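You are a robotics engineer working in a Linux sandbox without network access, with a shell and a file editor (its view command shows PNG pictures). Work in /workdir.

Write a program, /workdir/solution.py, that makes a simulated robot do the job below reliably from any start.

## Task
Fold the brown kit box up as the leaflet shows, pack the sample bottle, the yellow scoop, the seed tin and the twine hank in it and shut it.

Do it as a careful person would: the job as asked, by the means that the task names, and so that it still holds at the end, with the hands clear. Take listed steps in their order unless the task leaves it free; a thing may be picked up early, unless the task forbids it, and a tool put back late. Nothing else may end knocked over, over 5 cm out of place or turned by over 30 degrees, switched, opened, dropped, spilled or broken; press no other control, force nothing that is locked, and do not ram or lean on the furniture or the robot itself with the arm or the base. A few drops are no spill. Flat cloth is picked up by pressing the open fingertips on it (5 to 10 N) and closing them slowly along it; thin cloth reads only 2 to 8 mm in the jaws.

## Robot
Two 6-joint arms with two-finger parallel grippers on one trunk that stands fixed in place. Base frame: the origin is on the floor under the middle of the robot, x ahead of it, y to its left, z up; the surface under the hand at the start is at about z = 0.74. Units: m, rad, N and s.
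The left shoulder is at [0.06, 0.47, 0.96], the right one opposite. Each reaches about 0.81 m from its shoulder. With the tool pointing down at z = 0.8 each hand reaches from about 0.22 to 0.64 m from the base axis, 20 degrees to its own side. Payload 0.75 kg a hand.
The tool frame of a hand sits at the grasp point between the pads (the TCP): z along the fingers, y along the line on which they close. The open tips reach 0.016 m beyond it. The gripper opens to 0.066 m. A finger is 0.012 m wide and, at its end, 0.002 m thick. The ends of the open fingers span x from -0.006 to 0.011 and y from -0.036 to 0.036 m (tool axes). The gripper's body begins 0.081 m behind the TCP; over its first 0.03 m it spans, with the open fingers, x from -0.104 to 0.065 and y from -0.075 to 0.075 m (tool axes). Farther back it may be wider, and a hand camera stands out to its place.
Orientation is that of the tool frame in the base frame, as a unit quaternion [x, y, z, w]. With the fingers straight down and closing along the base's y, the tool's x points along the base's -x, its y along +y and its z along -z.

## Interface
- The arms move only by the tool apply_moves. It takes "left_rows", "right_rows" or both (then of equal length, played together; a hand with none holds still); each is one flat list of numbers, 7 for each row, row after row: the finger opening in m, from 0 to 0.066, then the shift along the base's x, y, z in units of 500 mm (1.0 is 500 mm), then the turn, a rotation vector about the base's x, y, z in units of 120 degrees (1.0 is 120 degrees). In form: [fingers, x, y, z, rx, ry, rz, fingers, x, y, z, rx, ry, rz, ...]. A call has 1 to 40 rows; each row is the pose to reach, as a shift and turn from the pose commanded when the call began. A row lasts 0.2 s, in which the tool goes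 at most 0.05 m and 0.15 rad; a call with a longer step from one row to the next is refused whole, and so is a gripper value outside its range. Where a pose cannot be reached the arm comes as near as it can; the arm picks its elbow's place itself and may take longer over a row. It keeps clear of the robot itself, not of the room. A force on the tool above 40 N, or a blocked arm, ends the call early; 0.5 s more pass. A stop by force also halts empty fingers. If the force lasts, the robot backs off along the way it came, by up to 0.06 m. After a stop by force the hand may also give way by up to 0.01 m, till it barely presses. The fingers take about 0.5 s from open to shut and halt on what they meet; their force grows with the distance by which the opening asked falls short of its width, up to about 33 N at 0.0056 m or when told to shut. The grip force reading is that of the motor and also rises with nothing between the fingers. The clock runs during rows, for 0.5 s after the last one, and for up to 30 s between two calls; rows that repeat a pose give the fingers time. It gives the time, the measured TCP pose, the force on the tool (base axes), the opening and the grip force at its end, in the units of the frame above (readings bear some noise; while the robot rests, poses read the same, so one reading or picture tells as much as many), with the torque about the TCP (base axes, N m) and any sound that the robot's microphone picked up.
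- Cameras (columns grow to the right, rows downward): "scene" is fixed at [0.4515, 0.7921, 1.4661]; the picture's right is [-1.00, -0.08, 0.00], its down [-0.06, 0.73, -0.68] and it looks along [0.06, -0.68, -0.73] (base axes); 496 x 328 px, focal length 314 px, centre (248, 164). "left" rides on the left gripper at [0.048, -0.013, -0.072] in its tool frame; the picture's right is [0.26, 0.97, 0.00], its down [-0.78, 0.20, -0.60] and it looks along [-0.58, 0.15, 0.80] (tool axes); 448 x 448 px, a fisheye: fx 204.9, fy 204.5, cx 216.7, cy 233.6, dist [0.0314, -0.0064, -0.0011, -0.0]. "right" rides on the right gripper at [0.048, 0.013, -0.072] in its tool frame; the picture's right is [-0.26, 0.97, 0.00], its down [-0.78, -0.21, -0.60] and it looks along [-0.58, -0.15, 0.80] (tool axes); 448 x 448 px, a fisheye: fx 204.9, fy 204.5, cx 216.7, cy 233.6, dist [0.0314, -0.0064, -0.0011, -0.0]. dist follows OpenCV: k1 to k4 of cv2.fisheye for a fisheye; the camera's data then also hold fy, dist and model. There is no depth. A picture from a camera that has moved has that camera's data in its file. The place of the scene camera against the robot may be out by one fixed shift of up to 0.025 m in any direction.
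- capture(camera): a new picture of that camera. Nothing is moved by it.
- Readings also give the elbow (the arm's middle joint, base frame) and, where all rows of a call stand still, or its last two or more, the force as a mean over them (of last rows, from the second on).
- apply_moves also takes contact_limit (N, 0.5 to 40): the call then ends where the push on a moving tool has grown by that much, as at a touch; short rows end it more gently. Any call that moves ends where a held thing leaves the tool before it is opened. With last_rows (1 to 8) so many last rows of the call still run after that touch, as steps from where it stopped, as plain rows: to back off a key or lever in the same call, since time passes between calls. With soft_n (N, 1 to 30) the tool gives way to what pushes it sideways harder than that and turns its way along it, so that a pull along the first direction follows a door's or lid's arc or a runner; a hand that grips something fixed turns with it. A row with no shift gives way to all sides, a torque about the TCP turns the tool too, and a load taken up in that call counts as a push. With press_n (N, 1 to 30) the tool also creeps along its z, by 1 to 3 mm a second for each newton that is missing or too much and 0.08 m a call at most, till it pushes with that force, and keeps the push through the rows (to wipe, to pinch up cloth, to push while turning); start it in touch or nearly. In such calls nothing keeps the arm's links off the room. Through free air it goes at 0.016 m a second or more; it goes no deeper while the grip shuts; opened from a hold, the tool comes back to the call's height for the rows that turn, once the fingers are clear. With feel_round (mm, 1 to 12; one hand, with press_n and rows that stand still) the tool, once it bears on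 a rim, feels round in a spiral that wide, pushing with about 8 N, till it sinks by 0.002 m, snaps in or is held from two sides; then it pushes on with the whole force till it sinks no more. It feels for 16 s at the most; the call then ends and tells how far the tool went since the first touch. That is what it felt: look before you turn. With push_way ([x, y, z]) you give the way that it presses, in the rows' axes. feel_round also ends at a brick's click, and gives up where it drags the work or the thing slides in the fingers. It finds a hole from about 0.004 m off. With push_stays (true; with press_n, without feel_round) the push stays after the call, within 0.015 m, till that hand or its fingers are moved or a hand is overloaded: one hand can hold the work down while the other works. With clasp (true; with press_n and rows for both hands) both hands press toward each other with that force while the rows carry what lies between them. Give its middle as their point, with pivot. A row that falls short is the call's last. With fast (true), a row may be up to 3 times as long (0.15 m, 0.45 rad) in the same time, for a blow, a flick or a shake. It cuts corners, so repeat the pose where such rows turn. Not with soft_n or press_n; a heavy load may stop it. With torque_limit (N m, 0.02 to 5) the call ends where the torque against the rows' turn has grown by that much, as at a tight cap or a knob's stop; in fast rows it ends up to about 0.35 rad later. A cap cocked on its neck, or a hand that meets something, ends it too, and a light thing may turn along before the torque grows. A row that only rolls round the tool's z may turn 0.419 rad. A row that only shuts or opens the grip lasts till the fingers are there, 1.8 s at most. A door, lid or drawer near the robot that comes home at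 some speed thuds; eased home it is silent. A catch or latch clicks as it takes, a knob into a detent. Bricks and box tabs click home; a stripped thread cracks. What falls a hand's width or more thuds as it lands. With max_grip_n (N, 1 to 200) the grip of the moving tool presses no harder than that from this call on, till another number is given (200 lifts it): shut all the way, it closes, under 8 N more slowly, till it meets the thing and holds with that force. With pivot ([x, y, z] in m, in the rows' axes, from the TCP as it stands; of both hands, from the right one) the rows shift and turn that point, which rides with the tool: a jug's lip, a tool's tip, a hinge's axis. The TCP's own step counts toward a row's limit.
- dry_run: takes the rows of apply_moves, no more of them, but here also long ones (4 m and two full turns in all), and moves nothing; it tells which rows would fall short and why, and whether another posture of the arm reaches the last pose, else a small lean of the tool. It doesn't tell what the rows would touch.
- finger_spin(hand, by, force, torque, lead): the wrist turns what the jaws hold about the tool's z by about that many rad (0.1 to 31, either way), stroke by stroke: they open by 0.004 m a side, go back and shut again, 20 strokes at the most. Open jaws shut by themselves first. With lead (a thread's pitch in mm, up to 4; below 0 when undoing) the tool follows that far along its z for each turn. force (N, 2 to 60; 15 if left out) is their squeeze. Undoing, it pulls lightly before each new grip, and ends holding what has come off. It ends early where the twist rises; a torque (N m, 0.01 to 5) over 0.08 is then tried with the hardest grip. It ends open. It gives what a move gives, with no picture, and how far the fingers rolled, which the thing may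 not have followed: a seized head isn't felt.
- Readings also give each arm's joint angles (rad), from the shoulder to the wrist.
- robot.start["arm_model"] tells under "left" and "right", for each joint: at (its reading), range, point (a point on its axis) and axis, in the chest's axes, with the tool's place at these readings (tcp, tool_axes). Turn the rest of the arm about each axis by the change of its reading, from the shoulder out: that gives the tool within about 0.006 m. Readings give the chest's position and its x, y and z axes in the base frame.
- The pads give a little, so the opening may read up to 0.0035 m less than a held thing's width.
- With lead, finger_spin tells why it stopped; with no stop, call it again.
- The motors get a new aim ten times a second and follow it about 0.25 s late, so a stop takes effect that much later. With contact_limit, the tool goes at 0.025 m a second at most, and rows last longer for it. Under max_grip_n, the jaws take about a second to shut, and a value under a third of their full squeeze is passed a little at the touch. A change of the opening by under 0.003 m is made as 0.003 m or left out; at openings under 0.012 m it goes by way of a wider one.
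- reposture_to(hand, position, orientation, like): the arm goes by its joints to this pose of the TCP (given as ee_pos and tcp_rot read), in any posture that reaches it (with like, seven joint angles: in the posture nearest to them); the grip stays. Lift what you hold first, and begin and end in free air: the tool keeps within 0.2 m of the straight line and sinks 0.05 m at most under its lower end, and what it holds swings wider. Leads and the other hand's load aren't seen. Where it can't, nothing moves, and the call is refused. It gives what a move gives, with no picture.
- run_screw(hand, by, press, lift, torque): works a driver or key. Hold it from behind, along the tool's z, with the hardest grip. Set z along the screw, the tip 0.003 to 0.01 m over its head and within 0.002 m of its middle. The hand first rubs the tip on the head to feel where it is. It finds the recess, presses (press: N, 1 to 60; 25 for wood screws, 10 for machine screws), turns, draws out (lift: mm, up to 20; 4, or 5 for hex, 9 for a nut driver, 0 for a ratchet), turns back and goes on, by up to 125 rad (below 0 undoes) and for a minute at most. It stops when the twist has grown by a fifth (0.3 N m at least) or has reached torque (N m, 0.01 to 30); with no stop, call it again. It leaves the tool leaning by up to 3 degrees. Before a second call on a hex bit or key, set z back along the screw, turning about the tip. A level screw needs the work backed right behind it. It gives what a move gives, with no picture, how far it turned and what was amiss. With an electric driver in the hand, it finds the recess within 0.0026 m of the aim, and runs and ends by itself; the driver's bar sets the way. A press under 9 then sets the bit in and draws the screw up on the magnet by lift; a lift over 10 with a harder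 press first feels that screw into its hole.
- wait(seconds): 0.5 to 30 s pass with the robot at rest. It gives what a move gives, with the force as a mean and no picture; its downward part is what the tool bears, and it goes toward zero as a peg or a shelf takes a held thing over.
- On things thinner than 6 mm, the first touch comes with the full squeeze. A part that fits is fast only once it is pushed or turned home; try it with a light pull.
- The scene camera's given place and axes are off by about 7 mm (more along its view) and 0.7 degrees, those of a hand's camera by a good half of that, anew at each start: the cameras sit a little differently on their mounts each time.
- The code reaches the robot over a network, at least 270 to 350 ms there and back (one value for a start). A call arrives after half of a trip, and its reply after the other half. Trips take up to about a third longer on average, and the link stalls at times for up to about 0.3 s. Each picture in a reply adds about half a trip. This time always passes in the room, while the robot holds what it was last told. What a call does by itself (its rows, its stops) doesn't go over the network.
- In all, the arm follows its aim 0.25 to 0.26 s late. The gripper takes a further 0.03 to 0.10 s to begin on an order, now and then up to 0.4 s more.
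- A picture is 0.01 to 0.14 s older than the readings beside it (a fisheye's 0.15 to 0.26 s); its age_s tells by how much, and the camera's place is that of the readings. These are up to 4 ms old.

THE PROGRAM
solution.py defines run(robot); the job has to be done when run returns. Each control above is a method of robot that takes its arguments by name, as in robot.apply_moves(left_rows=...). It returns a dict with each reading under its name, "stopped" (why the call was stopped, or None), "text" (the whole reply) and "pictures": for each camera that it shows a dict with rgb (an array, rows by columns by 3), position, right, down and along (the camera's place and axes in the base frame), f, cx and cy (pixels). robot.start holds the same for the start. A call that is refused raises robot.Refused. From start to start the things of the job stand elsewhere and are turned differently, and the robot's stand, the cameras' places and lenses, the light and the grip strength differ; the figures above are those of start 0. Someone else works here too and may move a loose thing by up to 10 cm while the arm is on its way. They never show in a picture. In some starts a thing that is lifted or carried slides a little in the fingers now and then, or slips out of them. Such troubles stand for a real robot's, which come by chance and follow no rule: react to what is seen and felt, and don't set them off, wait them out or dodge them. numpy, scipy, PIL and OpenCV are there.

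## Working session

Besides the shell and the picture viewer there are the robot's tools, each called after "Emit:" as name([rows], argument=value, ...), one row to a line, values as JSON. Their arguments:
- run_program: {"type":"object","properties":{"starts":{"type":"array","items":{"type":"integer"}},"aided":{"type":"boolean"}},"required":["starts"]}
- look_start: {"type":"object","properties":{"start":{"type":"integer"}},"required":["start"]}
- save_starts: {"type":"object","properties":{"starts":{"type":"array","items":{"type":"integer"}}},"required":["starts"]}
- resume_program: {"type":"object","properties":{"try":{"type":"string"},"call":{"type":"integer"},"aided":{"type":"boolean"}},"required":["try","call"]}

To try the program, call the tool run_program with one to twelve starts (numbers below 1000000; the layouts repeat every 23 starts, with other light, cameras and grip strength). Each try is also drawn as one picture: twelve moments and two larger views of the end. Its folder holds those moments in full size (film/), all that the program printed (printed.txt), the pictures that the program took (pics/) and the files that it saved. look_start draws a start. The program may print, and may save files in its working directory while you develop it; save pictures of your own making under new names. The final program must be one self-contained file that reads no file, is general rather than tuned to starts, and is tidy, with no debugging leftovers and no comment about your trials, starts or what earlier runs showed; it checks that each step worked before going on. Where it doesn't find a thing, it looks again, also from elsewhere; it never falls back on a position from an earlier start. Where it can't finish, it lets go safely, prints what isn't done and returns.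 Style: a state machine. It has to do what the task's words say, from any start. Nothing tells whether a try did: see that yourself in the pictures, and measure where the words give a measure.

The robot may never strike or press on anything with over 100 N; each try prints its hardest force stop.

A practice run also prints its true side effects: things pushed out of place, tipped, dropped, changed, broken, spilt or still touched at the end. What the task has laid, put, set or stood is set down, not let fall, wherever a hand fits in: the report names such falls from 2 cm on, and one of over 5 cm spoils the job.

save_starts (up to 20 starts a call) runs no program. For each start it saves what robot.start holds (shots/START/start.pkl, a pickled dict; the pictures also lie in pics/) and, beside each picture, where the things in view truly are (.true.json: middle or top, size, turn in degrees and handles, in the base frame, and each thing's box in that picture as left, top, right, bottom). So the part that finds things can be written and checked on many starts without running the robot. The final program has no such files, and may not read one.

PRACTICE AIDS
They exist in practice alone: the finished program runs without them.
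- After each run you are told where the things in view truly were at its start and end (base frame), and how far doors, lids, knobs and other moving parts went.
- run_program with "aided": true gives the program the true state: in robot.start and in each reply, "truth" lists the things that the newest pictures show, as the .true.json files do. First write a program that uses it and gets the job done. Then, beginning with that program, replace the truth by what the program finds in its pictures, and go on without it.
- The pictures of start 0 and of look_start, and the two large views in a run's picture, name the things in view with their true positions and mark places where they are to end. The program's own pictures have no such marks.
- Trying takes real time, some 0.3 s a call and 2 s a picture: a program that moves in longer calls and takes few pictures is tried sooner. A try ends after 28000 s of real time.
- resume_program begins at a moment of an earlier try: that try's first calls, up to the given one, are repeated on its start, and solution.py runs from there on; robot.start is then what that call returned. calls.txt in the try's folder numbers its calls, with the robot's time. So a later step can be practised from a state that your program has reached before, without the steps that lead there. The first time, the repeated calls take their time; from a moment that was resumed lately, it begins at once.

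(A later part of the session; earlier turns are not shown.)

```bash
cd /workdir && cat src/c_cell.py
```

```text
# ------------------------------------------------------------------------------------------------ the work place
NEARBY, ANYWHERE = (24, 10, 4), (130, 50, 10)  # searches for the box: reach, turn and step
INNER, MIDDLE, OUTER = -1, 0, 1


class Section:
    """The upright plane across a crease, in which the jaws close: u runs outward from the crease, and z up. The
    camera's side of the hand faces one way or the other along the crease; a tilt leans the hand's top inward."""

    def __init__(self, at, out, facing, centre, yaw):
        self.at, self.local_out, self.facing = at, out, facing
        self.place(centre, yaw)

    def place(self, centre, yaw):
        origin, out = centre + spin(yaw) * complex(*self.at), spin(yaw) * complex(*self.local_out)
        self.origin, self.out = np.array([origin.real, origin.imag, TABLE]), np.array([out.real, out.imag, 0])
        self.along = cross(UP, self.out) * self.facing

    def follow(self, box):
        self.place(box.centre, box.yaw)

    def aim(self, point, tilt, gap, tip=INNER, grip=None, down=0, inward=0, rows=1, bear=None):
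        """Puts a fingertip on the point (u, z) when the jaws are `gap` apart, and pushes with it, or with the point
        `bear` between the two tips."""
        R = tool_axes(self.along, self.out * sin(tilt) - UP * cos(tilt))
        on, through = (TIPS + [0, self.facing * side * gap / 2, 0] for side in (tip, tip if bear is None else bear))
        return aim_at(self.origin + self.out * point[0] + UP * point[1], R, on, gap if grip is None else grip, rows,
                      -UP * down - self.out * inward, through)

    def tips(self, arm):
        """Where the inner and the outer fingertip are."""
        return [np.array([(p - self.origin) @ self.out, p[2] - self.origin[2]]) for p in arm.fingertips()[::self.facing]]

    def tilt(self, arm):
        z = arm.pose()[1][:, 2]
        return bearing((-z[2], z @ self.out))


class Cell(Rig):
    """The robot together with what it knows of the things before it."""

    def __init__(self, robot):
        super().__init__(robot)
        self.box, self.board, self.mounts = Box(), None, {}

    def view(self, arm):
        view = View(arm, self.robot.capture(camera=arm.name)['pictures'][arm.name])
        if arm not in self.mounts:
            self.mounts[arm] = view.mount_error()
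        view.lever = view.lever + view.R @ self.mounts[arm]
        return view

    def look(self, *arms, search=NEARBY):
        self.box.observe([self.view(arm) for arm in arms], search)
        for arm in arms:
            arm.correct(*self.box.hand_error(arm, self.box.x))

    def glance(self, *arms):
        """Looks at creases that are under load, when the box may rock; tells whether it made them out."""
        box = self.box
        x, P = box.x.copy(), box.P.copy()
        try:
            box.observe([self.view(arm) for arm in arms], (8, 4, 4), rocking=True)
        except Lost:
            return False
        box.x[box.CREASES.stop:], box.P = x[box.CREASES.stop:], P
        box.loosen([0, 1, 5], [3, 3, 1])
        return True

    def headroom(self):
        """The height at which a hand passes over the box."""
        return TABLE + max(85, self.box.rim()[:, 2].max() + 38)

    def section(self, at, out, path):
        """The section of a crease, facing the way in which the left hand best follows a path on it."""
        return self.left.easiest([Section(at, out, facing, self.box.centre, self.box.yaw) for facing in (1, -1)], path)

    def approach(self, arm, aim):
        """Goes to an aim that is worked out from the box's place, looks, and goes again if the box is elsewhere."""
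        for _ in range(3):
            arm.travel(aim(), self.headroom())
            self.look(arm)
            if np.linalg.norm(aim().p - arm.aim.p) < 20:
                return
        raise Trouble('the box does not stay where it is')

    def survey(self, search=ANYWHERE):
        """Finds the box from high above, from up to three places."""
        box, left = self.box, self.left
        middle = box.centre + spin(box.yaw) * 40j
        for aside in (0, -50 + 80j, 40 - 70j):
            spot = middle + aside - complex(*left.shoulder[:2])
            spot = complex(*left.shoulder[:2]) + spot / abs(spot) * np.clip(abs(spot) - 40, 300, 450)
            R = about_z(np.angle(spot - complex(*left.shoulder[:2]))) @ DOWNWARD
            left.travel(Aim(np.array([spot.real, spot.imag, max(930, self.headroom())]), R, OPEN), self.headroom())
            try:
                box.loosen([0, 1, 5], [8, 8, 4])
                return self.look(left, search=search)
            except Lost:
                for name in list(PANELS)[1:]:
                    if box[name] > 10 and name != 'top' and name not in box.doubts:
                        box.loosen([6 + NUMBER[name]], 8)
        raise Lost('the box is not to be found')

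    def park(self, arm):
        self.rise(arm)
        arm.reposture(Aim(np.array([330, -310.0 * arm.side, 970]), DOWNWARD))

    def rise(self, arm):
        """Lets go and lifts a hand clear; a slanting hand rights itself on the way as far as it has to."""
        if arm is self.right:
            self.pin = None
        p, R = arm.aim.p, arm.aim.R
        upright = turned(cross(R[:, 2], -UP) * 0.3) @ R
        back = unit((arm.shoulder - p) * [1, 1, 0])
        for way in ([Aim(p, R, min(OPEN, arm.gap + 22), 4), Aim(np.r_[p[:2], max(p[2], self.headroom())], R)],
                    [Aim(p + UP * 15, R, min(OPEN, arm.gap + 22), 3),
                     Aim(np.r_[(p + back * 40)[:2], max(p[2], self.headroom())], upright)]):
            if arm.margin(way) > -0.03:
                return arm.go(*way, HOLD, speed=16, grip_n=FULL_GRIP)
        arm.reposture(Aim(np.r_[(p + back * 60)[:2], p[2] + 130], about_z(math.atan2(-back[1], -back[0])) @ DOWNWARD))

    # The right hand holds the card down, leaning toward its shoulder for reach.
    def slanted(self, point, tilt, down=0, up=0, rows=1):
        away = unit((point - self.right.shoulder) * [1, 1, 0])
        R = tool_axes(-away * cos(tilt) - UP * sin(tilt), away * sin(tilt) - UP * cos(tilt))
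        return aim_at(point + UP * up, R, TIPS + [5.1, 0, 0], 30, rows, -UP * down)

    def hold_down(self, spot, tilt):
        if self.pin:
            return
        right, box = self.right, self.box
        if right not in self.mounts:
            right.go(Aim(grip=OPEN))
            self.view(right)
        right.reposture(self.slanted(box.world(spot), tilt, up=70))
        right.go(self.slanted(box.world(spot), tilt, up=40), HOLD)
        self.look(right)
        point = box.world(spot)
        pin = self.slanted(point, tilt, down=13.5, rows=4)
        right.go(self.slanted(point, tilt, up=40), self.slanted(point, tilt), pin, Aim(rows=3), speed=12)
        self.pin = pin
        if np.linalg.norm(right.pose()[0] - pin.p) > 16:
            self.let_go()
            raise Trouble('the right hand missed the card')

    def let_go(self):
        if self.pin:
            self.right.go(self.pin._replace(load=np.zeros(6)))
            self.park(self.right)

    # Moving the box to where the hands can work on it.
    def has_room(self, centres, yaws):
        rim = self.box.rim()[::2]
        points = centres[:, None] + spin(yaws)[:, None] * (rim[:, 0] + 1j * rim[:, 1])
        return ((points.real.max(1) < 660) & (points.real.min(1) > 200) & (points.imag.min(1) > 20)
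                & (self.board.clearance(points).min(1) > 14))

    def drag(self, to):
        """Slides the flat blank under two fingertips."""
        left, box = self.left, self.box
        cut = self.section((0, 0), (1, 0), lambda cut: [cut.aim((0, 3), 0, 40, MIDDLE)])

        def touch(z, **how):
            cut.follow(box)
            return cut.aim((0, z), 0, 40, MIDDLE, **how)

        self.approach(left, lambda: touch(45))
        press, way = touch(3, down=6, rows=2), np.array([(to - box.centre).real, (to - box.centre).imag, 0])
        left.go(touch(15), touch(3), press, press._replace(p=press.p + way + unit(way) * 8), HOLD, speed=16)
        left.go(Aim(press.p + way, press.R, rows=2), Aim(press.p + way + UP * 70, press.R, OPEN), HOLD)
        box.moved(to, box.yaw, 8)
        self.look(left)

    def sweep(self, to, yaw):
        """The places by which the box slides and turns to a new one, keeping off the board and the far side."""
        box, rim = self.box, self.box.rim()
        rim = rim[:, 0] + 1j * rim[:, 1]
        start, end = box.centre + spin(box.yaw) * 50j, to + spin(yaw) * 50j
        places = []
        for f in np.linspace(0, 1, max(3, int(abs(yaw - box.yaw) / 10), int(abs(to - box.centre) / 25)) + 1):
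            turn = box.yaw + (yaw - box.yaw) * f
            centre = start + (end - start) * f - spin(turn) * 50j
            if 0 < f < 1:
                centre -= max(0, (centre + spin(turn) * rim).real.max() - 660)
                while self.board.clearance(centre + spin(turn) * rim).min() < 14:
                    centre += 5j
            places.append((centre, turn))
        return places

    def plan_carry(self, to, yaw):
        """The side wall to take the box by, as a function that gives the hand's aims, and the places on the way."""
        places, plans = self.sweep(to, yaw), []
        for name in SIDES:
            for facing in (1, -1) if self.box[name] > 60 else ():
                def hold(place, height, gap, rows=1, panel=PANELS[name], facing=facing, angle=self.box[name]):
                    cut = Section((panel.hinge[0], 25), panel.out, facing, *place)
                    return cut.aim(heading(angle) * height + [0, 1.5], (angle - 90) * 0.7, gap, MIDDLE, rows=rows)
                path = [hold(places[0], 62, 0), *(hold(place, 20, 0) for place in places), hold(places[-1], 62, 0)]
                if self.left.margin(path) > 0.1 and min(aim.p[0] for aim in path) > 280:
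                    rolls = [self.left.joints_for(aim)[5] for aim in (path[0], path[-1])]
                    plans.append((max(np.abs(rolls)) + 0.3 * abs(rolls[0] - self.left.q[5]), hold))
        return (min(plans, key=lambda plan: plan[0])[1], places) if plans else None

    def carry(self, hold, places):
        left, box = self.left, self.box
        self.approach(left, lambda: hold((box.centre, box.yaw), 62, 36))
        here = box.centre, box.yaw
        if abs(box.centre - places[0][0]) > 30:
            raise Trouble('the box has been moved')
        left.go(hold(here, 20, 36), hold(here, 20, 0, 3), HOLD, speed=12)
        if not 0.5 < left.gap < 6:
            raise Trouble('the side wall is not in the jaws')
        box.moved(*places[-1], 6)
        left.go(hold(here, 20, 0, 2), *(hold(place, 20, 0) for place in places[1:]), Aim(rows=1),
                hold(places[-1], 20, 36, 3), hold(places[-1], 62, 36), HOLD, speed=22)
        self.look(left)

    def bring(self, to, yaw):
        """Slides the box to a place, turning it by way of another where the wrist cannot do it at once."""
        box = self.box
        for _ in range(4):
            turn = wrap(yaw - box.yaw)
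            if abs(turn) < 6 and abs(box.centre - to) < 14:
                return
            self.let_go()
            turns = turn, turn - math.copysign(360, turn)
            stages = [(to, t) for t in turns] + [(complex(x, y), t / 2) for t in turns
                                                 for x in (440, 400, 480) for y in (360, 320, 400)]
            plan = next(filter(None, (self.plan_carry(centre, box.yaw + t) for centre, t in stages)), None)
            if plan is None:
                break
            self.carry(*plan)
        raise Trouble('the box cannot be brought into place')

    def station(self, centre, yaw, spot):
        """The free place nearest to a given one at which the right hand reaches a spot of the box."""
        x, y, turn = (a.ravel() for a in np.meshgrid(np.arange(-60, 61, 10), np.arange(-20, 91, 5), np.arange(-15, 16, 5)))
        centres, yaws = centre + x + 1j * y, yaw + turn
        reach = abs(centres + spin(yaws) * complex(*spot[:2]) - complex(*self.right.shoulder[:2]))
        cost = np.hypot(x, y) + 2 * abs(turn) + 4 * (reach - 712).clip(0) + 1e3 * ~self.has_room(centres, yaws)
        return centres[cost.argmin()], yaws[cost.argmin()]
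```

```bash
cd /workdir && cat src/d_fold.py
```

```text
# ------------------------------------------------------------------------------------------------ folding
SIDES, WINGS = ('right side', 'left side'), ('right wing', 'left wing')
FRONT_EARS, BACK_EARS = ('right front ear', 'left front ear'), ('right back ear', 'left back ear')

# A fold's crease and length; the squeeze and the inward push for the first lift and for later; the angle to bend it
# to, the angle that it should keep, and how far from the crease the fingertip presses at most.
Fold = namedtuple('Fold', 'hinge out length squeeze inward end keep far')
FOLDS = {'inner': Fold((0, -109.5), (0, -1), 46.5, (12, 6), (7, 3), 102, 42, 20),
         'front': Fold((0, -66.5), (0, -1), 46, (16, 15), (9, 6), 88, 35, 26),
         'flap': Fold((30, 232.5), (0, 1), 35, (17, 13), (9, 6), 92, 36, 40),
         **{n: Fold(PANELS[n].hinge, PANELS[n].out, 43.5, (12, 11), (4, 5), 140, 62, 26) for n in SIDES},
         **{n: Fold(PANELS[n].hinge, PANELS[n].out, 34.2, (12, 11), (4, 5), 164, 85, 38) for n in WINGS}}


def bend(box, name):
    """A fold's angle; the inner wall's counts with that of the narrow wall top on which it hangs."""
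    return box[name] + (box['top'] if name == 'inner' else 0)


def kept(angle):
    """The angle that a crease springs back to."""
    return max(0, 0.58 * angle - 6.5)


def stepped(openings, last):
    """The jaws only make steps of over 3 mm, so an opening is kept till the next differs by that much."""
    out = []
    for opening in openings:
        last = opening if abs(opening - last) > 3.1 else last
        out.append(last)
    return out


def pinch_reach(cut):
    return [cut.aim((-u, z), tilt, gap) for u, z, tilt, gap in
            ((18, 60, 0, 66), (18, 3, -3, 66), (18, 3, 18, 58), (22, 3, 34, 48), (45, 3, 50, 28))]


def ease(cell, centres, yaws, name):
    """How well the left arm works at a fold, for boxes at these places: up to 1, and under 0 where it cannot."""
    fold, shoulder = FOLDS[name], complex(*cell.left.shoulder[:2])
    hinge, out = centres + spin(yaws) * complex(*fold.hinge), spin(yaws) * complex(*fold.out)
    edge, wrist, radius = hinge + out * (fold.length + 4), hinge - out * 170, abs(hinge - shoulder)
    across = np.degrees(abs(np.angle(out / (hinge - shoulder))))
    return np.min([(radius - 300) / 90, (560 - radius) / 70, (hinge.real - 310) / 20, (545 - hinge.imag) / 20,
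                   (across - 52) / 35, 0.3 + (165 - across) / 45, (edge.real - 305) / 15, (545 - edge.imag) / 15,
                   (575 - abs(wrist - shoulder)) / 70, (abs(wrist - shoulder) - 240) / 50, (wrist.real - 270) / 30,
                   (660 - wrist.real) / 30, np.ones_like(radius)], 0)


def arrange(cell, names):
    """Moves the box, if need be, to where one of these folds can be worked well, and tells which."""
    box = cell.box
    has_wall = max(box[side] for side in SIDES) > 60

    def workable(name, centre, yaw):
        cuts = (Section(*FOLDS[name][:2], facing, centre, yaw) for facing in (1, -1))
        return max(cell.left.margin(pinch_reach(cut)) for cut in cuts) > 0.1

    x, y, turn = (a.ravel() for a in np.meshgrid(np.arange(330, 570, 10), np.arange(160, 530, 10),
                                                 np.arange(-175, 176, 5) if has_wall else 0))
    centres, yaws = np.r_[box.centre, x + 1j * y], box.yaw + np.r_[0, turn]
    eases = np.array([ease(cell, centres, yaws, name) for name in names])
    merit = eases.max(0) + 0.3 * (eases.min(0) > 0.6) - abs(yaws - box.yaw) / 600 - abs(centres - box.centre) / 1000
    merit[0] += 0.4
    order = np.argsort(-merit)[:9000]
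    order = order[(order == 0) | cell.has_room(centres[order], yaws[order])]
    for k in order[:600]:
        name = names[eases[:, k].argmax()]
        if not workable(name, centres[k], yaws[k]):
            continue
        if k and has_wall:
            plan = cell.plan_carry(centres[k], yaws[k])
            if plan is None:
                continue
            cell.carry(*plan)
        elif k:
            cell.drag(centres[k])
        return name
    raise Trouble('no place where the fold can be reached')


class Pinch:
    """Folds a panel up with the left hand: one fingertip presses on the card inside the crease, the other finger
    bites the panel's edge, and the hand rolls about the first."""
    Row = namedtuple('Row', 'angle tilt gap')
    levels = {}  # for each fold, the tilt at which the outer fingertip just skims the table

    def __init__(self, cell, name):
        self.cell, self.hand, self.box, self.name, self.fold = cell, cell.left, cell.box, name, FOLDS[name]
        self.cut = cell.section(*self.fold[:2], pinch_reach)
        self.depth, self.tilt, self.rows = 0, self.levels.setdefault(name, -3.0), []

    @property
    def angle(self):
        return bend(self.box, self.name)

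    def outline(self, angle):
        """The panel's outer face; the front wall's includes the wall top."""
        links = [(43, angle), (7, angle + self.box['top'])] if self.name == 'front' else [(self.fold.length, angle)]
        joint, points = np.array([0, 1.5]), []
        for length, a in links:
            points += [joint + heading(a) * s + heading(a - 90) * 1.5 for s in np.linspace(0, length, int(length) + 2)]
            joint = joint + heading(a) * length
        return np.array(points)

    def room(self, far):
        return min(OPEN - 2.7 - self.outline(min(self.angle, 90))[:, 0].max(), far)

    def row(self, angle, tilt):
        face = self.outline(angle) + [self.depth, -3]
        touched = face @ heading(tilt + 90) > -0.3
        touched[-1] = True
        return self.Row(angle, tilt, (face @ heading(tilt))[touched].max())

    def lean(self, angle, bite):
        """The tilt at which the panel's edge lies so far up the outer finger."""
        edge = self.outline(min(angle, 110))[-1] + [self.depth, -3]
        tilt = bearing(edge) - math.degrees(math.asin(min(bite / np.linalg.norm(edge), 1))) + max(0, angle - 110) * 0.6
        return min(tilt, 50, max(12, bearing(self.outline(angle)[-10] + [self.depth, -3])) if angle > 100 else 50)

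    def aim(self, tilt, gap, z=3, **how):
        return self.cut.aim((-self.depth, z), tilt, gap, **how)

    def hover(self, far):
        def above():
            self.cut.follow(self.box)
            self.depth, height = self.room(far), max(40, self.outline(self.angle)[-1, 1] + 18)
            if self.name == 'front':
                edge = wall_point(self.box['front'], self.box['top'], self.box['inner'], 42)
                self.depth, height = min(self.depth, 58 - max(edge[0], 0)), max(edge[1] + 25, 70)
            return self.aim(self.levels[self.name], OPEN, height)

        self.cell.approach(self.hand, above)
        way = [above(), self.aim(self.levels[self.name], OPEN, 9 + 21 * sin(self.angle) * (self.name == 'front'))]
        self.depth = self.room(far)
        self.hand.go(*way, self.aim(self.levels[self.name], OPEN, 8, rows=1 + 3 * (self.name == 'front')), speed=14)

    def land(self, far):
        self.cut.follow(self.box)
        self.depth, self.tilt = self.room(far), self.levels[self.name]
        self.hand.go(self.aim(self.tilt, OPEN, 8), self.aim(self.tilt, OPEN), self.aim(self.tilt, OPEN, down=14, rows=2),
                     Aim(rows=3), speed=8)
        self.cell.look(self.hand)
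        self.cut.follow(self.box)
        u, z = self.cut.tips(self.hand)[0]
        if abs(z - 3) > 6 or u > -5:
            raise Trouble('the fingertip missed the card')
        self.depth = -u
        self.anchor(OPEN, 21)

    def anchor(self, gap, press):
        """Takes the inner fingertip's place as the pivot, and trims the height by the force it presses with."""
        hand, cut = self.hand, self.cut
        planned = hand.aim.p + hand.aim.R @ (TIPS - [0, cut.facing * gap / 2, 0])
        excess = hand.reading('contact_force')[2] - press
        trim = np.clip((excess - np.clip(excess, -2, 2)) / 1.3, -4, 4)
        cut.origin = np.r_[(hand.fingertips()[::cut.facing][0] + cut.out * self.depth)[:2], planned[2] - 3 + trim]

    def bite(self):
        """Shuts on a panel that lies nearly flat, raising the outer fingertip off the table till the squeeze builds.
        Tells whether the bite is deep; if not, the tilt to begin with is changed."""
        flat, squeezes = self.angle < 2.5, []
        gap = self.depth + self.outline(max(self.angle, 0))[:, 0].max()
        grip = min(gap, OPEN - 2.5) + 0.3
        while len(squeezes) < 5:
            grip -= 3.1
            self.hand.go(self.aim(self.tilt, gap, grip=grip, down=14, inward=self.fold.inward[0]), HOLD)
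            squeezes.append(self.hand.squeeze)
            if squeezes[-1] > (9.5 if flat else 4):
                break
            self.tilt += 0.45 if squeezes[-1] < 5 else 0.15
        crept = max(0, gap - self.hand.gap - 1 - squeezes[-1] / 15)
        self.depth -= crept
        if flat and self.name != 'front' and (squeezes[0] > 5.5 or len(squeezes) == 5):
            self.levels[self.name] = np.clip(self.levels[self.name] - 1 if squeezes[0] > 5.5 else self.tilt - 1.1, -7, 1)
            return False
        return True

    def roll_up(self, start, angles, gentle):
        """Rolls through these angles, the jaws asked to shut further than the panel lets them."""
        fold, (first, bite, extra) = self.fold, start
        rows = [self.row(a, self.lean(a, bite + np.clip((a - 55) * 0.12, 0, max(0, 14 - bite)))
                         + extra * max(0, 1 - (a - first) / 70)) for a in angles]
        grips = stepped([min(row.gap - np.interp(row.angle, [65, 100], [11, 4]), self.hand.aim.grip) for row in rows],
                        self.hand.aim.grip)
        self.rows += rows
        later = int(gentle or angles[0] > 50)
        aims = [self.aim(row.tilt, row.gap, grip=grip, down=np.interp(row.angle, [35, 60, 90], [14 - 3 * gentle, 10, 8]),
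                         inward=np.interp(row.angle, [130, 160], [fold.inward[later], 1]))
                for row, grip in zip(rows, grips)]
        waits = [Aim(rows=3)] if len(self.rows) == len(rows) else []
        self.hand.go(aims[0], *waits, *aims[1:], *[HOLD] * int(angles[-1] >= fold.end), grip_n=fold.squeeze[later])
        self.anchor(rows[-1].gap, np.interp(angles[-1], [35, 60, 90], [21 - 4 * gentle, 17, 14]))

    def lift(self):
        """Bends the panel as far as its bite allows, and tells whether that was all the way."""
        first = max(0, self.angle)
        bite = self.outline(first)[-1, 1]
        start = first, bite, max(self.tilt - self.lean(first, bite), -20) if first < 60 else 0
        gentle = self.name == 'inner' and first > 8
        end = 42 if self.name == 'inner' and not gentle else self.fold.end
        angles, self.rows = [first - 2.5 * (first > 12)], []
        while angles[-1] < end:
            angles.append(min(end, angles[-1] + (2.5 if angles[-1] < min(first + 25, 50) else 4.5 if angles[-1] < 70 else 7)))
        stages = np.split(angles[1:], np.searchsorted(angles[1:], [a for a in (29, 56, 85, 115) if first + 8 < a < end - 12]))
        for stage in stages:
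            self.roll_up(start, stage, gentle)
            if 50 < stage[-1] <= 56:
                self.box.doubt(self.name, 0, 90)
                if self.cell.glance(self.hand) and self.angle < 36:
                    self.rows = []
                    return False
        return end == self.fold.end

    def lower(self):
        """Lets the panel back slowly, for one that snaps back loses its fold; then opens."""
        tilt, gap = self.cut.tilt(self.hand), self.hand.gap
        rows = [row for row in self.rows if not self.hand.unsure or row.tilt < tilt - 1]
        rest = kept(rows[-1].angle) if rows else 0
        rows = [row for row in rows[-2::-1] if row.angle > rest - 2]
        rows = [row for k, row in enumerate(rows) if row.angle > 70 or row.angle < rest + 8 or k % 2]
        grips = stepped([max(row.gap - 3, gap - 4) for row in rows], self.hand.aim.grip)
        way = [self.aim(row.tilt, row.gap, grip=grip, down=8, inward=np.clip((row.angle - rest) / 4, 0, 2))
               for row, grip in zip(rows, grips)]
        tilt, gap = rows[-1][1:] if rows else (tilt, gap)
        level = self.levels[self.name]
        self.hand.go(*way, self.aim(tilt, gap, grip=gap + 5, down=4, rows=2),
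                     self.aim(max(level, tilt - 8), min(OPEN, gap + 16), 6, rows=2),
                     self.aim(level, OPEN, 8, rows=2), *([HOLD] if rest < 30 else []), grip_n=FULL_GRIP)
        self.box.doubt(self.name, 0 if rest < 70 else 10, max(rest + 20, self.angle + 5))
        return rest

    def leave(self):
        height = max(62, self.outline(90)[-1, 1] + 18 + 42 * (self.name == 'front'))
        self.hand.go(self.aim(0, OPEN, height), HOLD)
        self.cell.look(self.hand)

    def fold_up(self):
        self.hover(self.fold.far)
        for _ in range(6):
            self.land(self.fold.far)
            if self.angle < 12 and not self.bite():
                gap = self.hand.gap
                self.hand.go(self.aim(self.tilt, gap, grip=gap + 3, rows=2), self.aim(self.tilt, gap, 9, grip=gap + 3),
                             self.aim(self.levels[self.name], OPEN, 9, rows=2))
                continue
            try:
                done = self.lift()
            except Stopped:
                done = True
            self.lower()
            if done or self.hand.unsure:
                break
            self.cell.look(self.hand)
        self.leave()

    def press_flat(self):
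        """Bends a side wall right over and presses it down, so that it springs back only as far as upright."""
        hand, cut, first = self.hand, self.cut, self.angle
        self.hover(50)
        self.land(50)
        self.rows = [self.row(a, min(self.tilt + (a - first + 3) * 0.9, 46)) for a in np.linspace(first - 3, 135, 12)]
        grips = stepped([row.gap - 1.5 for row in self.rows], OPEN)
        last, down = self.rows[-1], 15
        try:
            hand.go(*(self.aim(row.tilt, row.gap, grip=grip, down=10, inward=2) for row, grip in zip(self.rows, grips)), HOLD)
        except Stopped:
            self.lower()
            return self.leave()
        tip = cut.tips(hand)[1]
        lever = (tip - [0, 1.5]) @ heading(135)

        def pressing(angle, force, rows):
            point = tip + lever * (heading(angle) - heading(135))
            return cut.aim(point, np.interp(angle, [135, 142], [42, 16]), last.gap, OUTER, down=force,
                           inward=0.3 * force, rows=rows)

        try:
            for angle in (143, 148, 151, 152):
                hand.go(pressing(angle, down, 4), HOLD, turn=0.09)
                felt = np.linalg.norm(hand.reading('contact_force'))
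                if felt > 32 or cut.tips(hand)[1][1] < tip[1] + lever * (sin(155) - sin(135)):
                    break
                down += min(8, (35 - felt) * 0.8)
        except Stopped:
            pass
        hand.go(pressing(146, 10, 3), pressing(138, 6, 2), self.aim(last.tilt, last.gap, down=8, inward=2, rows=2), turn=0.09)
        self.rows.append(self.Row(152, 0, 0))
        self.lower()
        for ear in ('front ear', 'back ear'):
            self.box.doubt(self.name.replace('side', ear), -40, 5)
        self.leave()


def turn_ear(cell, name):
    """Takes an ear of an upright side by its faces and turns it well past square, so that it stays square."""
    hand, box = cell.left, cell.box
    sx, sy = np.sign(PANELS[name].hinge)
    first, side = box[name], box[PANELS[name].parent]

    def aim(angle, facing, grip, up=0, rows=1):
        along = np.array([-sx * sin(angle), sy * cos(angle), 0])
        lean = 38 / math.tan(math.radians(np.interp(angle, [min(first, 69), 70], [side, 89])))
        point = box.world(np.array([sx * (101.5 + lean), sy * 63.3, 29 + up]) + along * 35)
        return aim_at(point, tool_axes(facing * box.direction(along), -UP), grip=grip, rows=rows)

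    def farthest(facing):
        angles = np.arange(first, 164, 4)
        margins = [hand.margin([aim(a, facing, 0) for a in np.linspace(first, end, 5)]) for end in angles]
        return max([-99] + [a for a, margin in zip(angles, margins) if margin > 0.05])

    facing = max((1, -1), key=farthest)
    end = min(163, farthest(facing) + 2)
    if end < first + 20:
        raise Trouble('the ear is out of the wrist\'s reach')
    hand.travel(aim(first, facing, 26, 35), cell.headroom())
    cell.look(hand)
    first, rest = box[name], kept(end) + 3.5
    hand.go(aim(first, facing, 26, 35), aim(first, facing, 26), aim(first, facing, 0, rows=2), Aim(rows=3), speed=16, grip_n=12)
    if not 0.8 < hand.gap < 7:
        raise Trouble('the ear is not in the jaws')
    box.doubt(name, first, rest + 20)
    there, back = (np.linspace(a, b, int(abs(b - a) / 8) + 2) for a, b in ((first, end), (end, rest)))
    hand.go(*(aim(a, facing, 0) for a in there), HOLD, turn=0.14)
    hand.go(*(aim(a, facing, 0) for a in back), aim(rest, facing, 20, rows=3), aim(rest, facing, 20, 35), HOLD,
            turn=0.14, grip_n=FULL_GRIP)
    cell.look(hand)


def wall_point(front, top, inner, s):
    """A point on the inner wall's outer face, s from its crease, in the front wall's section."""
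    whole = front + top + inner
    return [0, 1.5] + heading(front) * 43 + heading(front + top) * 7 + heading(whole) * s + heading(whole - 90) * 1.5


class RollOver:
    """Stands the front wall up with the outer fingertip, sweeps the inner wall over the ears with the other, and
    brings its tabs home."""

    def __init__(self, cell):
        self.cell, self.hand, self.box = cell, cell.left, cell.box
        self.cut = cell.section((0, -66.5), (0, -1), lambda cut: [
            cut.aim(point, tilt, gap, OUTER) for point, tilt, gap in (((50, 95), 0, 66), ((3, 38), -60, 50), ((2, 5), 3, 10))])
        self.inward, self.down = 7, 2.5

    def aim(self, point, tilt, gap, bear=OUTER, more_in=0, more_down=0, **how):
        return self.cut.aim(point, tilt, gap, OUTER, inward=self.inward + more_in, down=self.down + more_down, bear=bear, **how)

    def trim(self, point, tilt, gap, bear=OUTER, folded=None):
        """Corrects the pushes by how the wall stands and by the fingertip's height."""
        tip = self.cut.tips(self.hand)[1]
        front = bearing(tip - [1.5, 1.5])
        self.box.doubt('front', 68, 98)
        if folded:
            self.box.doubt('inner', *folded)
        if self.cell.glance(self.hand):
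            front = self.box['front']
        self.inward += np.clip(0.45 * (87 - front), -3, 3)
        self.down += np.clip(0.6 * (tip[1] - point[1]), -4, 4)
        self.hand.go(self.aim(point, tilt, gap, bear))

    def sweep(self):
        hand, box, cut, aim = self.hand, self.box, self.cut, self.aim

        def outside(z):
            cut.follow(box)
            reach = [wall_point(box['front'], box['top'], box['inner'], s)[0] for s in (0, 40)]
            return cut.aim((max(43 * cos(box['front']) + 2, *reach) + 8, z), 0, OPEN, OUTER)

        self.cell.approach(hand, lambda: outside(100))
        low = 43 * sin(box['front']) - 7
        hand.go(outside(100), outside(low))
        touch = cut.aim((low / math.tan(math.radians(box['front'])) + 3, low), 0, OPEN, OUTER, inward=1)
        hand.go(touch, aim((3, 37), 0, OPEN, rows=8), speed=8)
        self.trim((3, 37), 0, OPEN)
        hand.go(aim((3, 38), -60, OPEN))
        self.trim((3, 38), -60, OPEN)
        hand.go(aim((3, 38), -60, 38, rows=3))
        self.inward, self.down = self.inward - 1, self.down + 4
        hand.go(aim((3, 37), -35, 38, more_down=-2), aim((2.2, 36), -16, 39, 0), speed=8)
        self.trim((2.2, 36), -16, 39, 0, (70, 140))
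        self.inward, self.down = self.inward - 2, self.down + 2
        hand.go(aim((2.2, 32), -6, 35, -0.4), aim((2.2, 26), 0, 29, -0.6, rows=3), speed=8)
        self.trim((2.2, 26), 0, 29, -0.6, (110, 175))
        hand.go(aim((2.2, 21), 2, 20, -0.6, -1, grip=17, rows=3), aim((2.2, 19), 3, 11, -0.4, -2, -1, grip=0, rows=4), HOLD,
                grip_n=FULL_GRIP)

    def squeeze_home(self):
        """The tabs stand on the base short of their slots: a squeeze at the wall's foot pushes them in."""
        def aim(z, tilt, gap, inward, down, bear=-0.4, **how):
            return self.cut.aim((2.2, z), tilt, gap, OUTER, inward=inward, down=down, bear=bear, **how)

        self.hand.go(aim(self.cut.tips(self.hand)[1][1], 2, 27, 3, 2, rows=4), aim(3, 2, 27, 3, 12, rows=4), HOLD)
        self.hand.go(aim(3, 3, 27, 2, 5, rows=2), aim(3, 3, 18, -3, 3, grip=13, rows=3),
                     aim(3, 4, 10, -6, 3, INNER, grip=0, rows=4), HOLD)

    def seat(self):
        """The tabs hang over their slots: one fingertip holds the inner wall while the other presses on the ridge."""
        hand, cut, clicks = self.hand, self.cut, self.cell.clicks
        u, z = cut.tips(hand)[0]

        def aim(way, swing, rise, lean, gap=OPEN, outward=8, down=1, back=0, up=0, rows=1):
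            level = cos(swing) * cut.out + sin(swing) * way * cut.along
            normal = sin(swing) * cut.out - cos(swing) * way * cut.along
            jaws, square = cos(rise) * level + sin(rise) * UP, sin(rise) * level - cos(rise) * UP
            x = cos(lean) * normal - sin(lean) * square
            low = cut.origin + (u - back) * cut.out + (z + up) * UP - 5.1 * way * cut.along
            high, R = low + gap * jaws - 5.1 * x, tool_axes(-way * x, cos(lean) * square + sin(lean) * normal)
            p, hold, press = high - jaws * gap / 2 - R @ TIPS, (outward + down / 6) * cut.out, -down * (UP + cut.out / 6)
            return Aim(p, R, gap, rows, np.r_[hold + press, cross(low - p, hold) + cross(high - p, press)])

        over, on = (math.degrees(math.asin((height - z) / OPEN)) for height in (58, 49))
        swing = [(0, 0, 0), (0, 20, 0), (10, over - 3, 2), (30, over, 7), (50, over, 12), (66, over, 16), (76, over, 19)]
        way = max((1, -1), key=lambda way: hand.margin([aim(way, *angles) for angles in swing + [(84, 30, 19)]]))
        hand.go(aim(way, 0, 0, 0, 9, rows=2), aim(way, 0, 0, 0, rows=8), HOLD)
        hand.go(*(aim(way, *angles) for angles in swing[1:]), HOLD)
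        turn = 76 + np.clip((cut.tips(hand)[1][0] + 3.5) / 0.9, -12, 12)
        hand.go(aim(way, turn, over, 19), HOLD)
        try:
            for down in (8, 20, 30):
                if self.cell.clicks == clicks:
                    hand.go(aim(way, turn, on, 19, down=down, up=-down / 12, rows=3), HOLD)
        except Stopped:
            pass
        hand.go(aim(way, turn, on + 2, 19, outward=2, down=0, rows=4), aim(way, turn, over, 19, OPEN, 0, 0, 25, rows=3),
                aim(way, turn, 20, 0, OPEN, 0, 0, 25, 60), HOLD)

    def roll(self):
        hand, box, clicks = self.hand, self.box, self.cell.clicks
        try:
            self.sweep()
            if hand.gap > 13:
                self.squeeze_home()
            elif self.cell.clicks == clicks:
                self.seat()
            if hand.gap < 40:
                p, R = hand.pose()
                hand.go(Aim(p, R, 30, 4), Aim(p + UP * 20, R, 50, 3))
        finally:
            box.doubts = {}
            box.doubt('inner', 45, 185)
            box.doubt('front', 30, 95)
            box.loosen([0, 1, 5], [5, 5, 2])
        hand.travel(self.cut.aim((-15, 110), 0, OPEN, MIDDLE), self.cell.headroom())
        self.cell.look(hand)


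def press_ridge(cell):
    """Presses on the rolled front wall till its tabs click."""
    hand, box, clicks = cell.left, cell.box, cell.clicks
    cut = cell.section((0, -63), (1, 0), lambda cut: [cut.aim((0, 46), 0, OPEN, MIDDLE)])

    def on(z, **how):
        cut.follow(box)
        return cut.aim((0, z), 0, OPEN, MIDDLE, **how)

    cell.approach(hand, lambda: on(85))
    hand.go(on(60), on(47, down=4), speed=10)
    try:
        for down in (12, 20, 27):
            if cell.clicks == clicks:
                hand.go(on(46, down=down, rows=2), HOLD)
    except Stopped:
        pass
    box.doubt('inner', 150, 185)
    hand.go(on(48, rows=3), on(90), HOLD)
    cell.look(hand)
```

```bash
cd /workdir && cat src/f_goods.py src/g_job.py src/z_dev.py
```

```text
class Board:
    def __init__(self, centre, yaw):
        self.centre, self.yaw = centre, yaw

    def clearance(self, points):
        local = (points - self.centre) / spin(self.yaw)
        return np.maximum(abs(local.real) - 125, abs(local.imag) - 95)


# ------------------------------------------------------------------------------------------------ the job
FLAP_SPOT, RIDGE_SPOT = (0, 250, 3), (30, -63, 46)  # where the right hand holds the box


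class Job:
    """A state machine. Each state looks whether its step is done; if so it names the next state, else it works at the
    step once more and names itself. After trouble the hands are freed, the box is found again and the state goes on."""
    PATIENCE = 14

    def __init__(self, robot):
        self.cell = Cell(robot)
        self.box = self.cell.box
        self.visits, self.tries = Counter(), Counter()
        self.clicks_before_roll = 0

    def find_things(self):
        """find the blank and the goods board"""
        cell = self.cell
        cell.right.reposture(Aim(np.array([330, -310.0, 970]), DOWNWARD))
        cell.left.reposture(Aim(np.array([400, 260.0, 950]), about_z(-0.4) @ DOWNWARD))
        cell.look(cell.left, search=(170, 180, 14))
        cell.board = find_board(cell)
        return self.raise_sides

    def raise_sides(self):
        """fold both sides up"""
        box = self.box
        low = [name for name in SIDES if box[name] < (85 if self.tries[name] < 2 else 81) or not self.tries[name]]
        if not low:
            return self.turn_front_ears
        begun = [name for name in low if box[name] > 8]
        name = arrange(self.cell, begun or low)
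        if box[name] < FOLDS[name].keep:
            Pinch(self.cell, name).fold_up()
        else:
            Pinch(self.cell, name).press_flat()
            self.tries[name] += 1
        return self.raise_sides

    def hold_by_flap(self):
        if not self.cell.pin:
            self.cell.bring(*self.cell.station(440 + 345j, 156, FLAP_SPOT))
            self.cell.hold_down(FLAP_SPOT, 38)

    def turn_ears(self, ears):
        """Works on the first ear that is not in yet, and tells whether there was one."""
        out = [name for name in ears if self.box[name] < (79 if self.tries[name] < 3 else 70)]
        if out:
            self.hold_by_flap()
            self.tries[out[0]] += 1
            turn_ear(self.cell, out[0])
        return bool(out)

    def turn_front_ears(self):
        """fold the front ears in"""
        return self.turn_front_ears if self.turn_ears(FRONT_EARS) else self.raise_front

    def raise_front(self):
        """fold the front wall up"""
        if self.box['front'] >= FOLDS['front'].keep:
            return self.roll_over
        self.hold_by_flap()
        creased = bend(self.box, 'inner') >= FOLDS['inner'].keep or self.box['front'] > 10
        Pinch(self.cell, 'front' if creased else 'inner').fold_up()
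        return self.raise_front

    def roll_over(self):
        """roll the inner wall over the ears till its tabs click"""
        cell, box = self.cell, self.box
        if box['front'] > 75 and bend(box, 'inner') > 160:
            if cell.clicks > self.clicks_before_roll or self.tries['ridge'] > 2:
                return self.turn_back_ears
            self.tries['ridge'] += 1
            press_ridge(cell)
        elif box['front'] < FOLDS['front'].keep - 4:
            return self.raise_front
        else:
            self.hold_by_flap()
            self.clicks_before_roll = cell.clicks
            RollOver(cell).roll()
        return self.roll_over

    def turn_back_ears(self):
        """fold the back ears in"""
        return None

    def recover(self, trouble):
        cell = self.cell
        for _ in range(3):
            try:
                cell.rise(cell.left)
                if isinstance(trouble, Lost):
                    cell.let_go()
                return cell.survey()
            except Trouble as again:
                trouble = again

    def run(self):
        state = self.find_things
        while state:
            self.visits[state.__name__] += 1
            if self.visits[state.__name__] > self.PATIENCE:
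                print(f'Not done: could not {state.__doc__}, nor what follows it.')
                break
            try:
                state = state()
            except Trouble as trouble:
                self.recover(trouble)
        for arm in (self.cell.left, self.cell.right):
            try:
                self.cell.park(arm)
            except Trouble:
                print(f'The {arm.name} hand could not be parked.')


def run(robot):
    Job(robot).run()


# ---- dev shim
import pickle,sys,time,traceback
np.set_printoptions(precision=1,suppress=True,linewidth=200)
_O=open('out.txt','w');_D=open('det.txt','w');LOG=[];TRUE={};SAID={};OPT={}
def det(*a,**k): print(*a,file=_D,flush=True,**k)
def log(*a): det(*a);print(*a,file=_O,flush=True)
TR={'front':'front wall','top':'wall top','inner':'inner wall','back':'back wall','lid':'lid','flap':'lid flap',**{n:n.replace('wing','lid wing') for n in PANELS if ' ' in n}}
def short(k): return ''.join(w[0] for w in k.split()) if ' ' in k else {'front':'F','top':'T','inner':'I','back':'B','lid':'L'}.get(k,k)
def take(r):
    names=[t['name'] for t in r.get('truth') or []]
    for t in r.get('truth') or []: TRUE[t['name'].replace('brown kit box ','')]=t
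    if 'brown kit box' not in names and 'brown kit box inside top' in names:
        t=TRUE['inside top'];y=np.radians(t['yaw']);TRUE['brown kit box']=dict(centre=[t['centre'][0]+0.0015*np.sin(y),t['centre'][1]-0.0015*np.cos(y),0],yaw=t['yaw'],tilt=t.get('tilt',0))
class Tap:
    def __init__(s,r): s.r=r;s.n=0;s.start=r.start;s.Refused=r.Refused;take(r.start)
    def __getattr__(s,k):
        def f(**a):
            s.n+=1;r=getattr(s.r,k)(**a);take(r);s.last=r
            for l in r['text'].split('\n'):
                if not l.startswith(('clock','left','right','chest','stops so')) and k!='capture': (det if 'held thing' in l else log)('  !',l[:90])
            return r
        return f
def who(): return next(f.name for f in traceback.extract_stack()[::-1] if f.name not in('who','go','move','_move','look','glance','_observe','observe','travel','approach','_w'))
_view=Cell.view
def _v(s,arm):
    v=_view(s,arm);v.rec=dict(cam=arm.name,pic=v.lens,last={k:x for k,x in s.reply.items() if k not in('pictures','truth','text')},truth=s.robot.last.get('truth'),tag=who(),mount=s.mounts[arm],n=s.robot.n);LOG.append(v.rec);return v
Cell.view=_v
_obs=Box.observe
def truth(): return {k:TRUE[w]['now'] for k,w in TR.items() if w in TRUE}
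def _observe(s,views,search,rocking=False):
    rec=views[0].rec;rec.update(tag=who(),x0=s.x.copy(),P0=s.P.copy(),doubts=dict(s.doubts),search=search,rocking=rocking,count=len(views),seen={a.name:p for a,p in s.seen_from.items()});t0=time.process_time();msg=''
    try: _obs(s,views,search,rocking)
    except Lost: msg='LOST';raise
    finally:
        rec['x']=s.x.copy();now=truth();b=TRUE.get('brown kit box');e=''
        if b:
            d=s.centre-complex(*b['centre'][:2])*1000;e=f"d{d.real:.0f},{d.imag:.0f},{wrap(s.yaw-b['yaw']):.0f} t{b['tilt']}"
        else: now={k:s[k] for k in TR}
        ch=[f'{short(k)}={a:.0f}'+(f'({s[k]-a:+.0f})' if abs(s[k]-a)>3.5 else '') for k,a in now.items() if abs(a-SAID.get(k,0))>2.5 or abs(s[k]-a)>6];SAID.update(now)
        det(f" #{len(LOG)-1} {rec['tag']} {msg} {s.centre.real:.0f},{s.centre.imag:.0f},{wrap(s.yaw):.0f} {e}",*ch,f'{time.process_time()-t0:.1f}s')
Box.observe=_observe
_mv=Rig.move
def _move(s,paths,**k):
    try: _mv(s,paths,**k)
    finally:
        for a in paths:
            if who() in OPT.get('quiet',()): continue
            tips=[s.box.local(p) for p in a.fingertips()];e=a.pose()[0]-a.aim.p
            det(f"   c{s.robot.n} {who()} {a.name[0]}",*[','.join(f'{x:.0f}' for x in t) for t in tips],f"e{np.linalg.norm(e):.0f} F{np.linalg.norm(a.reading('contact_force')):.0f}/{a.reading('contact_force')[2]:.0f} g{a.gap:.1f}/{a.aim.grip:.0f}/{a.squeeze:.0f}")
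Rig.move=_move
def wrapped(owner,name):
    f=getattr(owner,name) if owner else globals()[name]
    def _w(*a,**k):
        c=CELL[0];t0=c.reply['clock'];n0=c.robot.n;before=dict(SAID);msg=''
        try: return f(*a,**k)
        except Trouble as t: msg=f'TROUBLE {t}'[:60];raise
        finally:
            what=getattr(a[0],'name','') or ' '.join(x for x in a[1:] if isinstance(x,str))
            if name in('fold_up','press_flat'): r=a[0].cut.origin-c.left.shoulder;what+=f' psi{abs(wrap(bearing(r)-bearing(a[0].cut.out))):.0f} r{np.hypot(*r[:2]):.0f}'
            log(f"{name} {what} c{n0} t{t0:.0f}+{c.reply['clock']-t0:.0f}",*[f'{short(k)}={x:.0f}'+(f'({c.box[k]-x:+.0f})' if abs(c.box[k]-x)>3.5 else '') for k,x in SAID.items() if abs(x-before.get(k,0))>2.5],msg)
    setattr(owner,name,_w) if owner else globals().__setitem__(name,_w)
for o,n in ((Pinch,'fold_up'),(Pinch,'press_flat'),(None,'turn_ear'),(RollOver,'roll'),(None,'press_ridge'),(Cell,'carry'),(Cell,'drag'),(Cell,'hold_down'),(Cell,'survey')): wrapped(o,n)
_rec=Job.recover
def _recover(s,t): det('RECOVER',t);_rec(s,t)
Job.recover=_recover
CELL=[]
if 'find_board' not in globals():
    def find_board(cell):
        cell.robot.capture(camera='scene');t=TRUE['goods board'];return Board(complex(*t['centre'][:2])*1000,t['yaw'])
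def setup(job): pass
def run(robot):
    job=Job(Tap(robot));CELL.append(job.cell)
    try: setup(job);job.run()
    except Exception: log(traceback.format_exc()[-700:])
    log('end',f"t{job.cell.reply['clock']:.0f}",*[f'{short(k)}={x:.0f}' for k,x in SAID.items() if abs(x)>3])
    pickle.dump(LOG,open('log.pkl','wb'))
```

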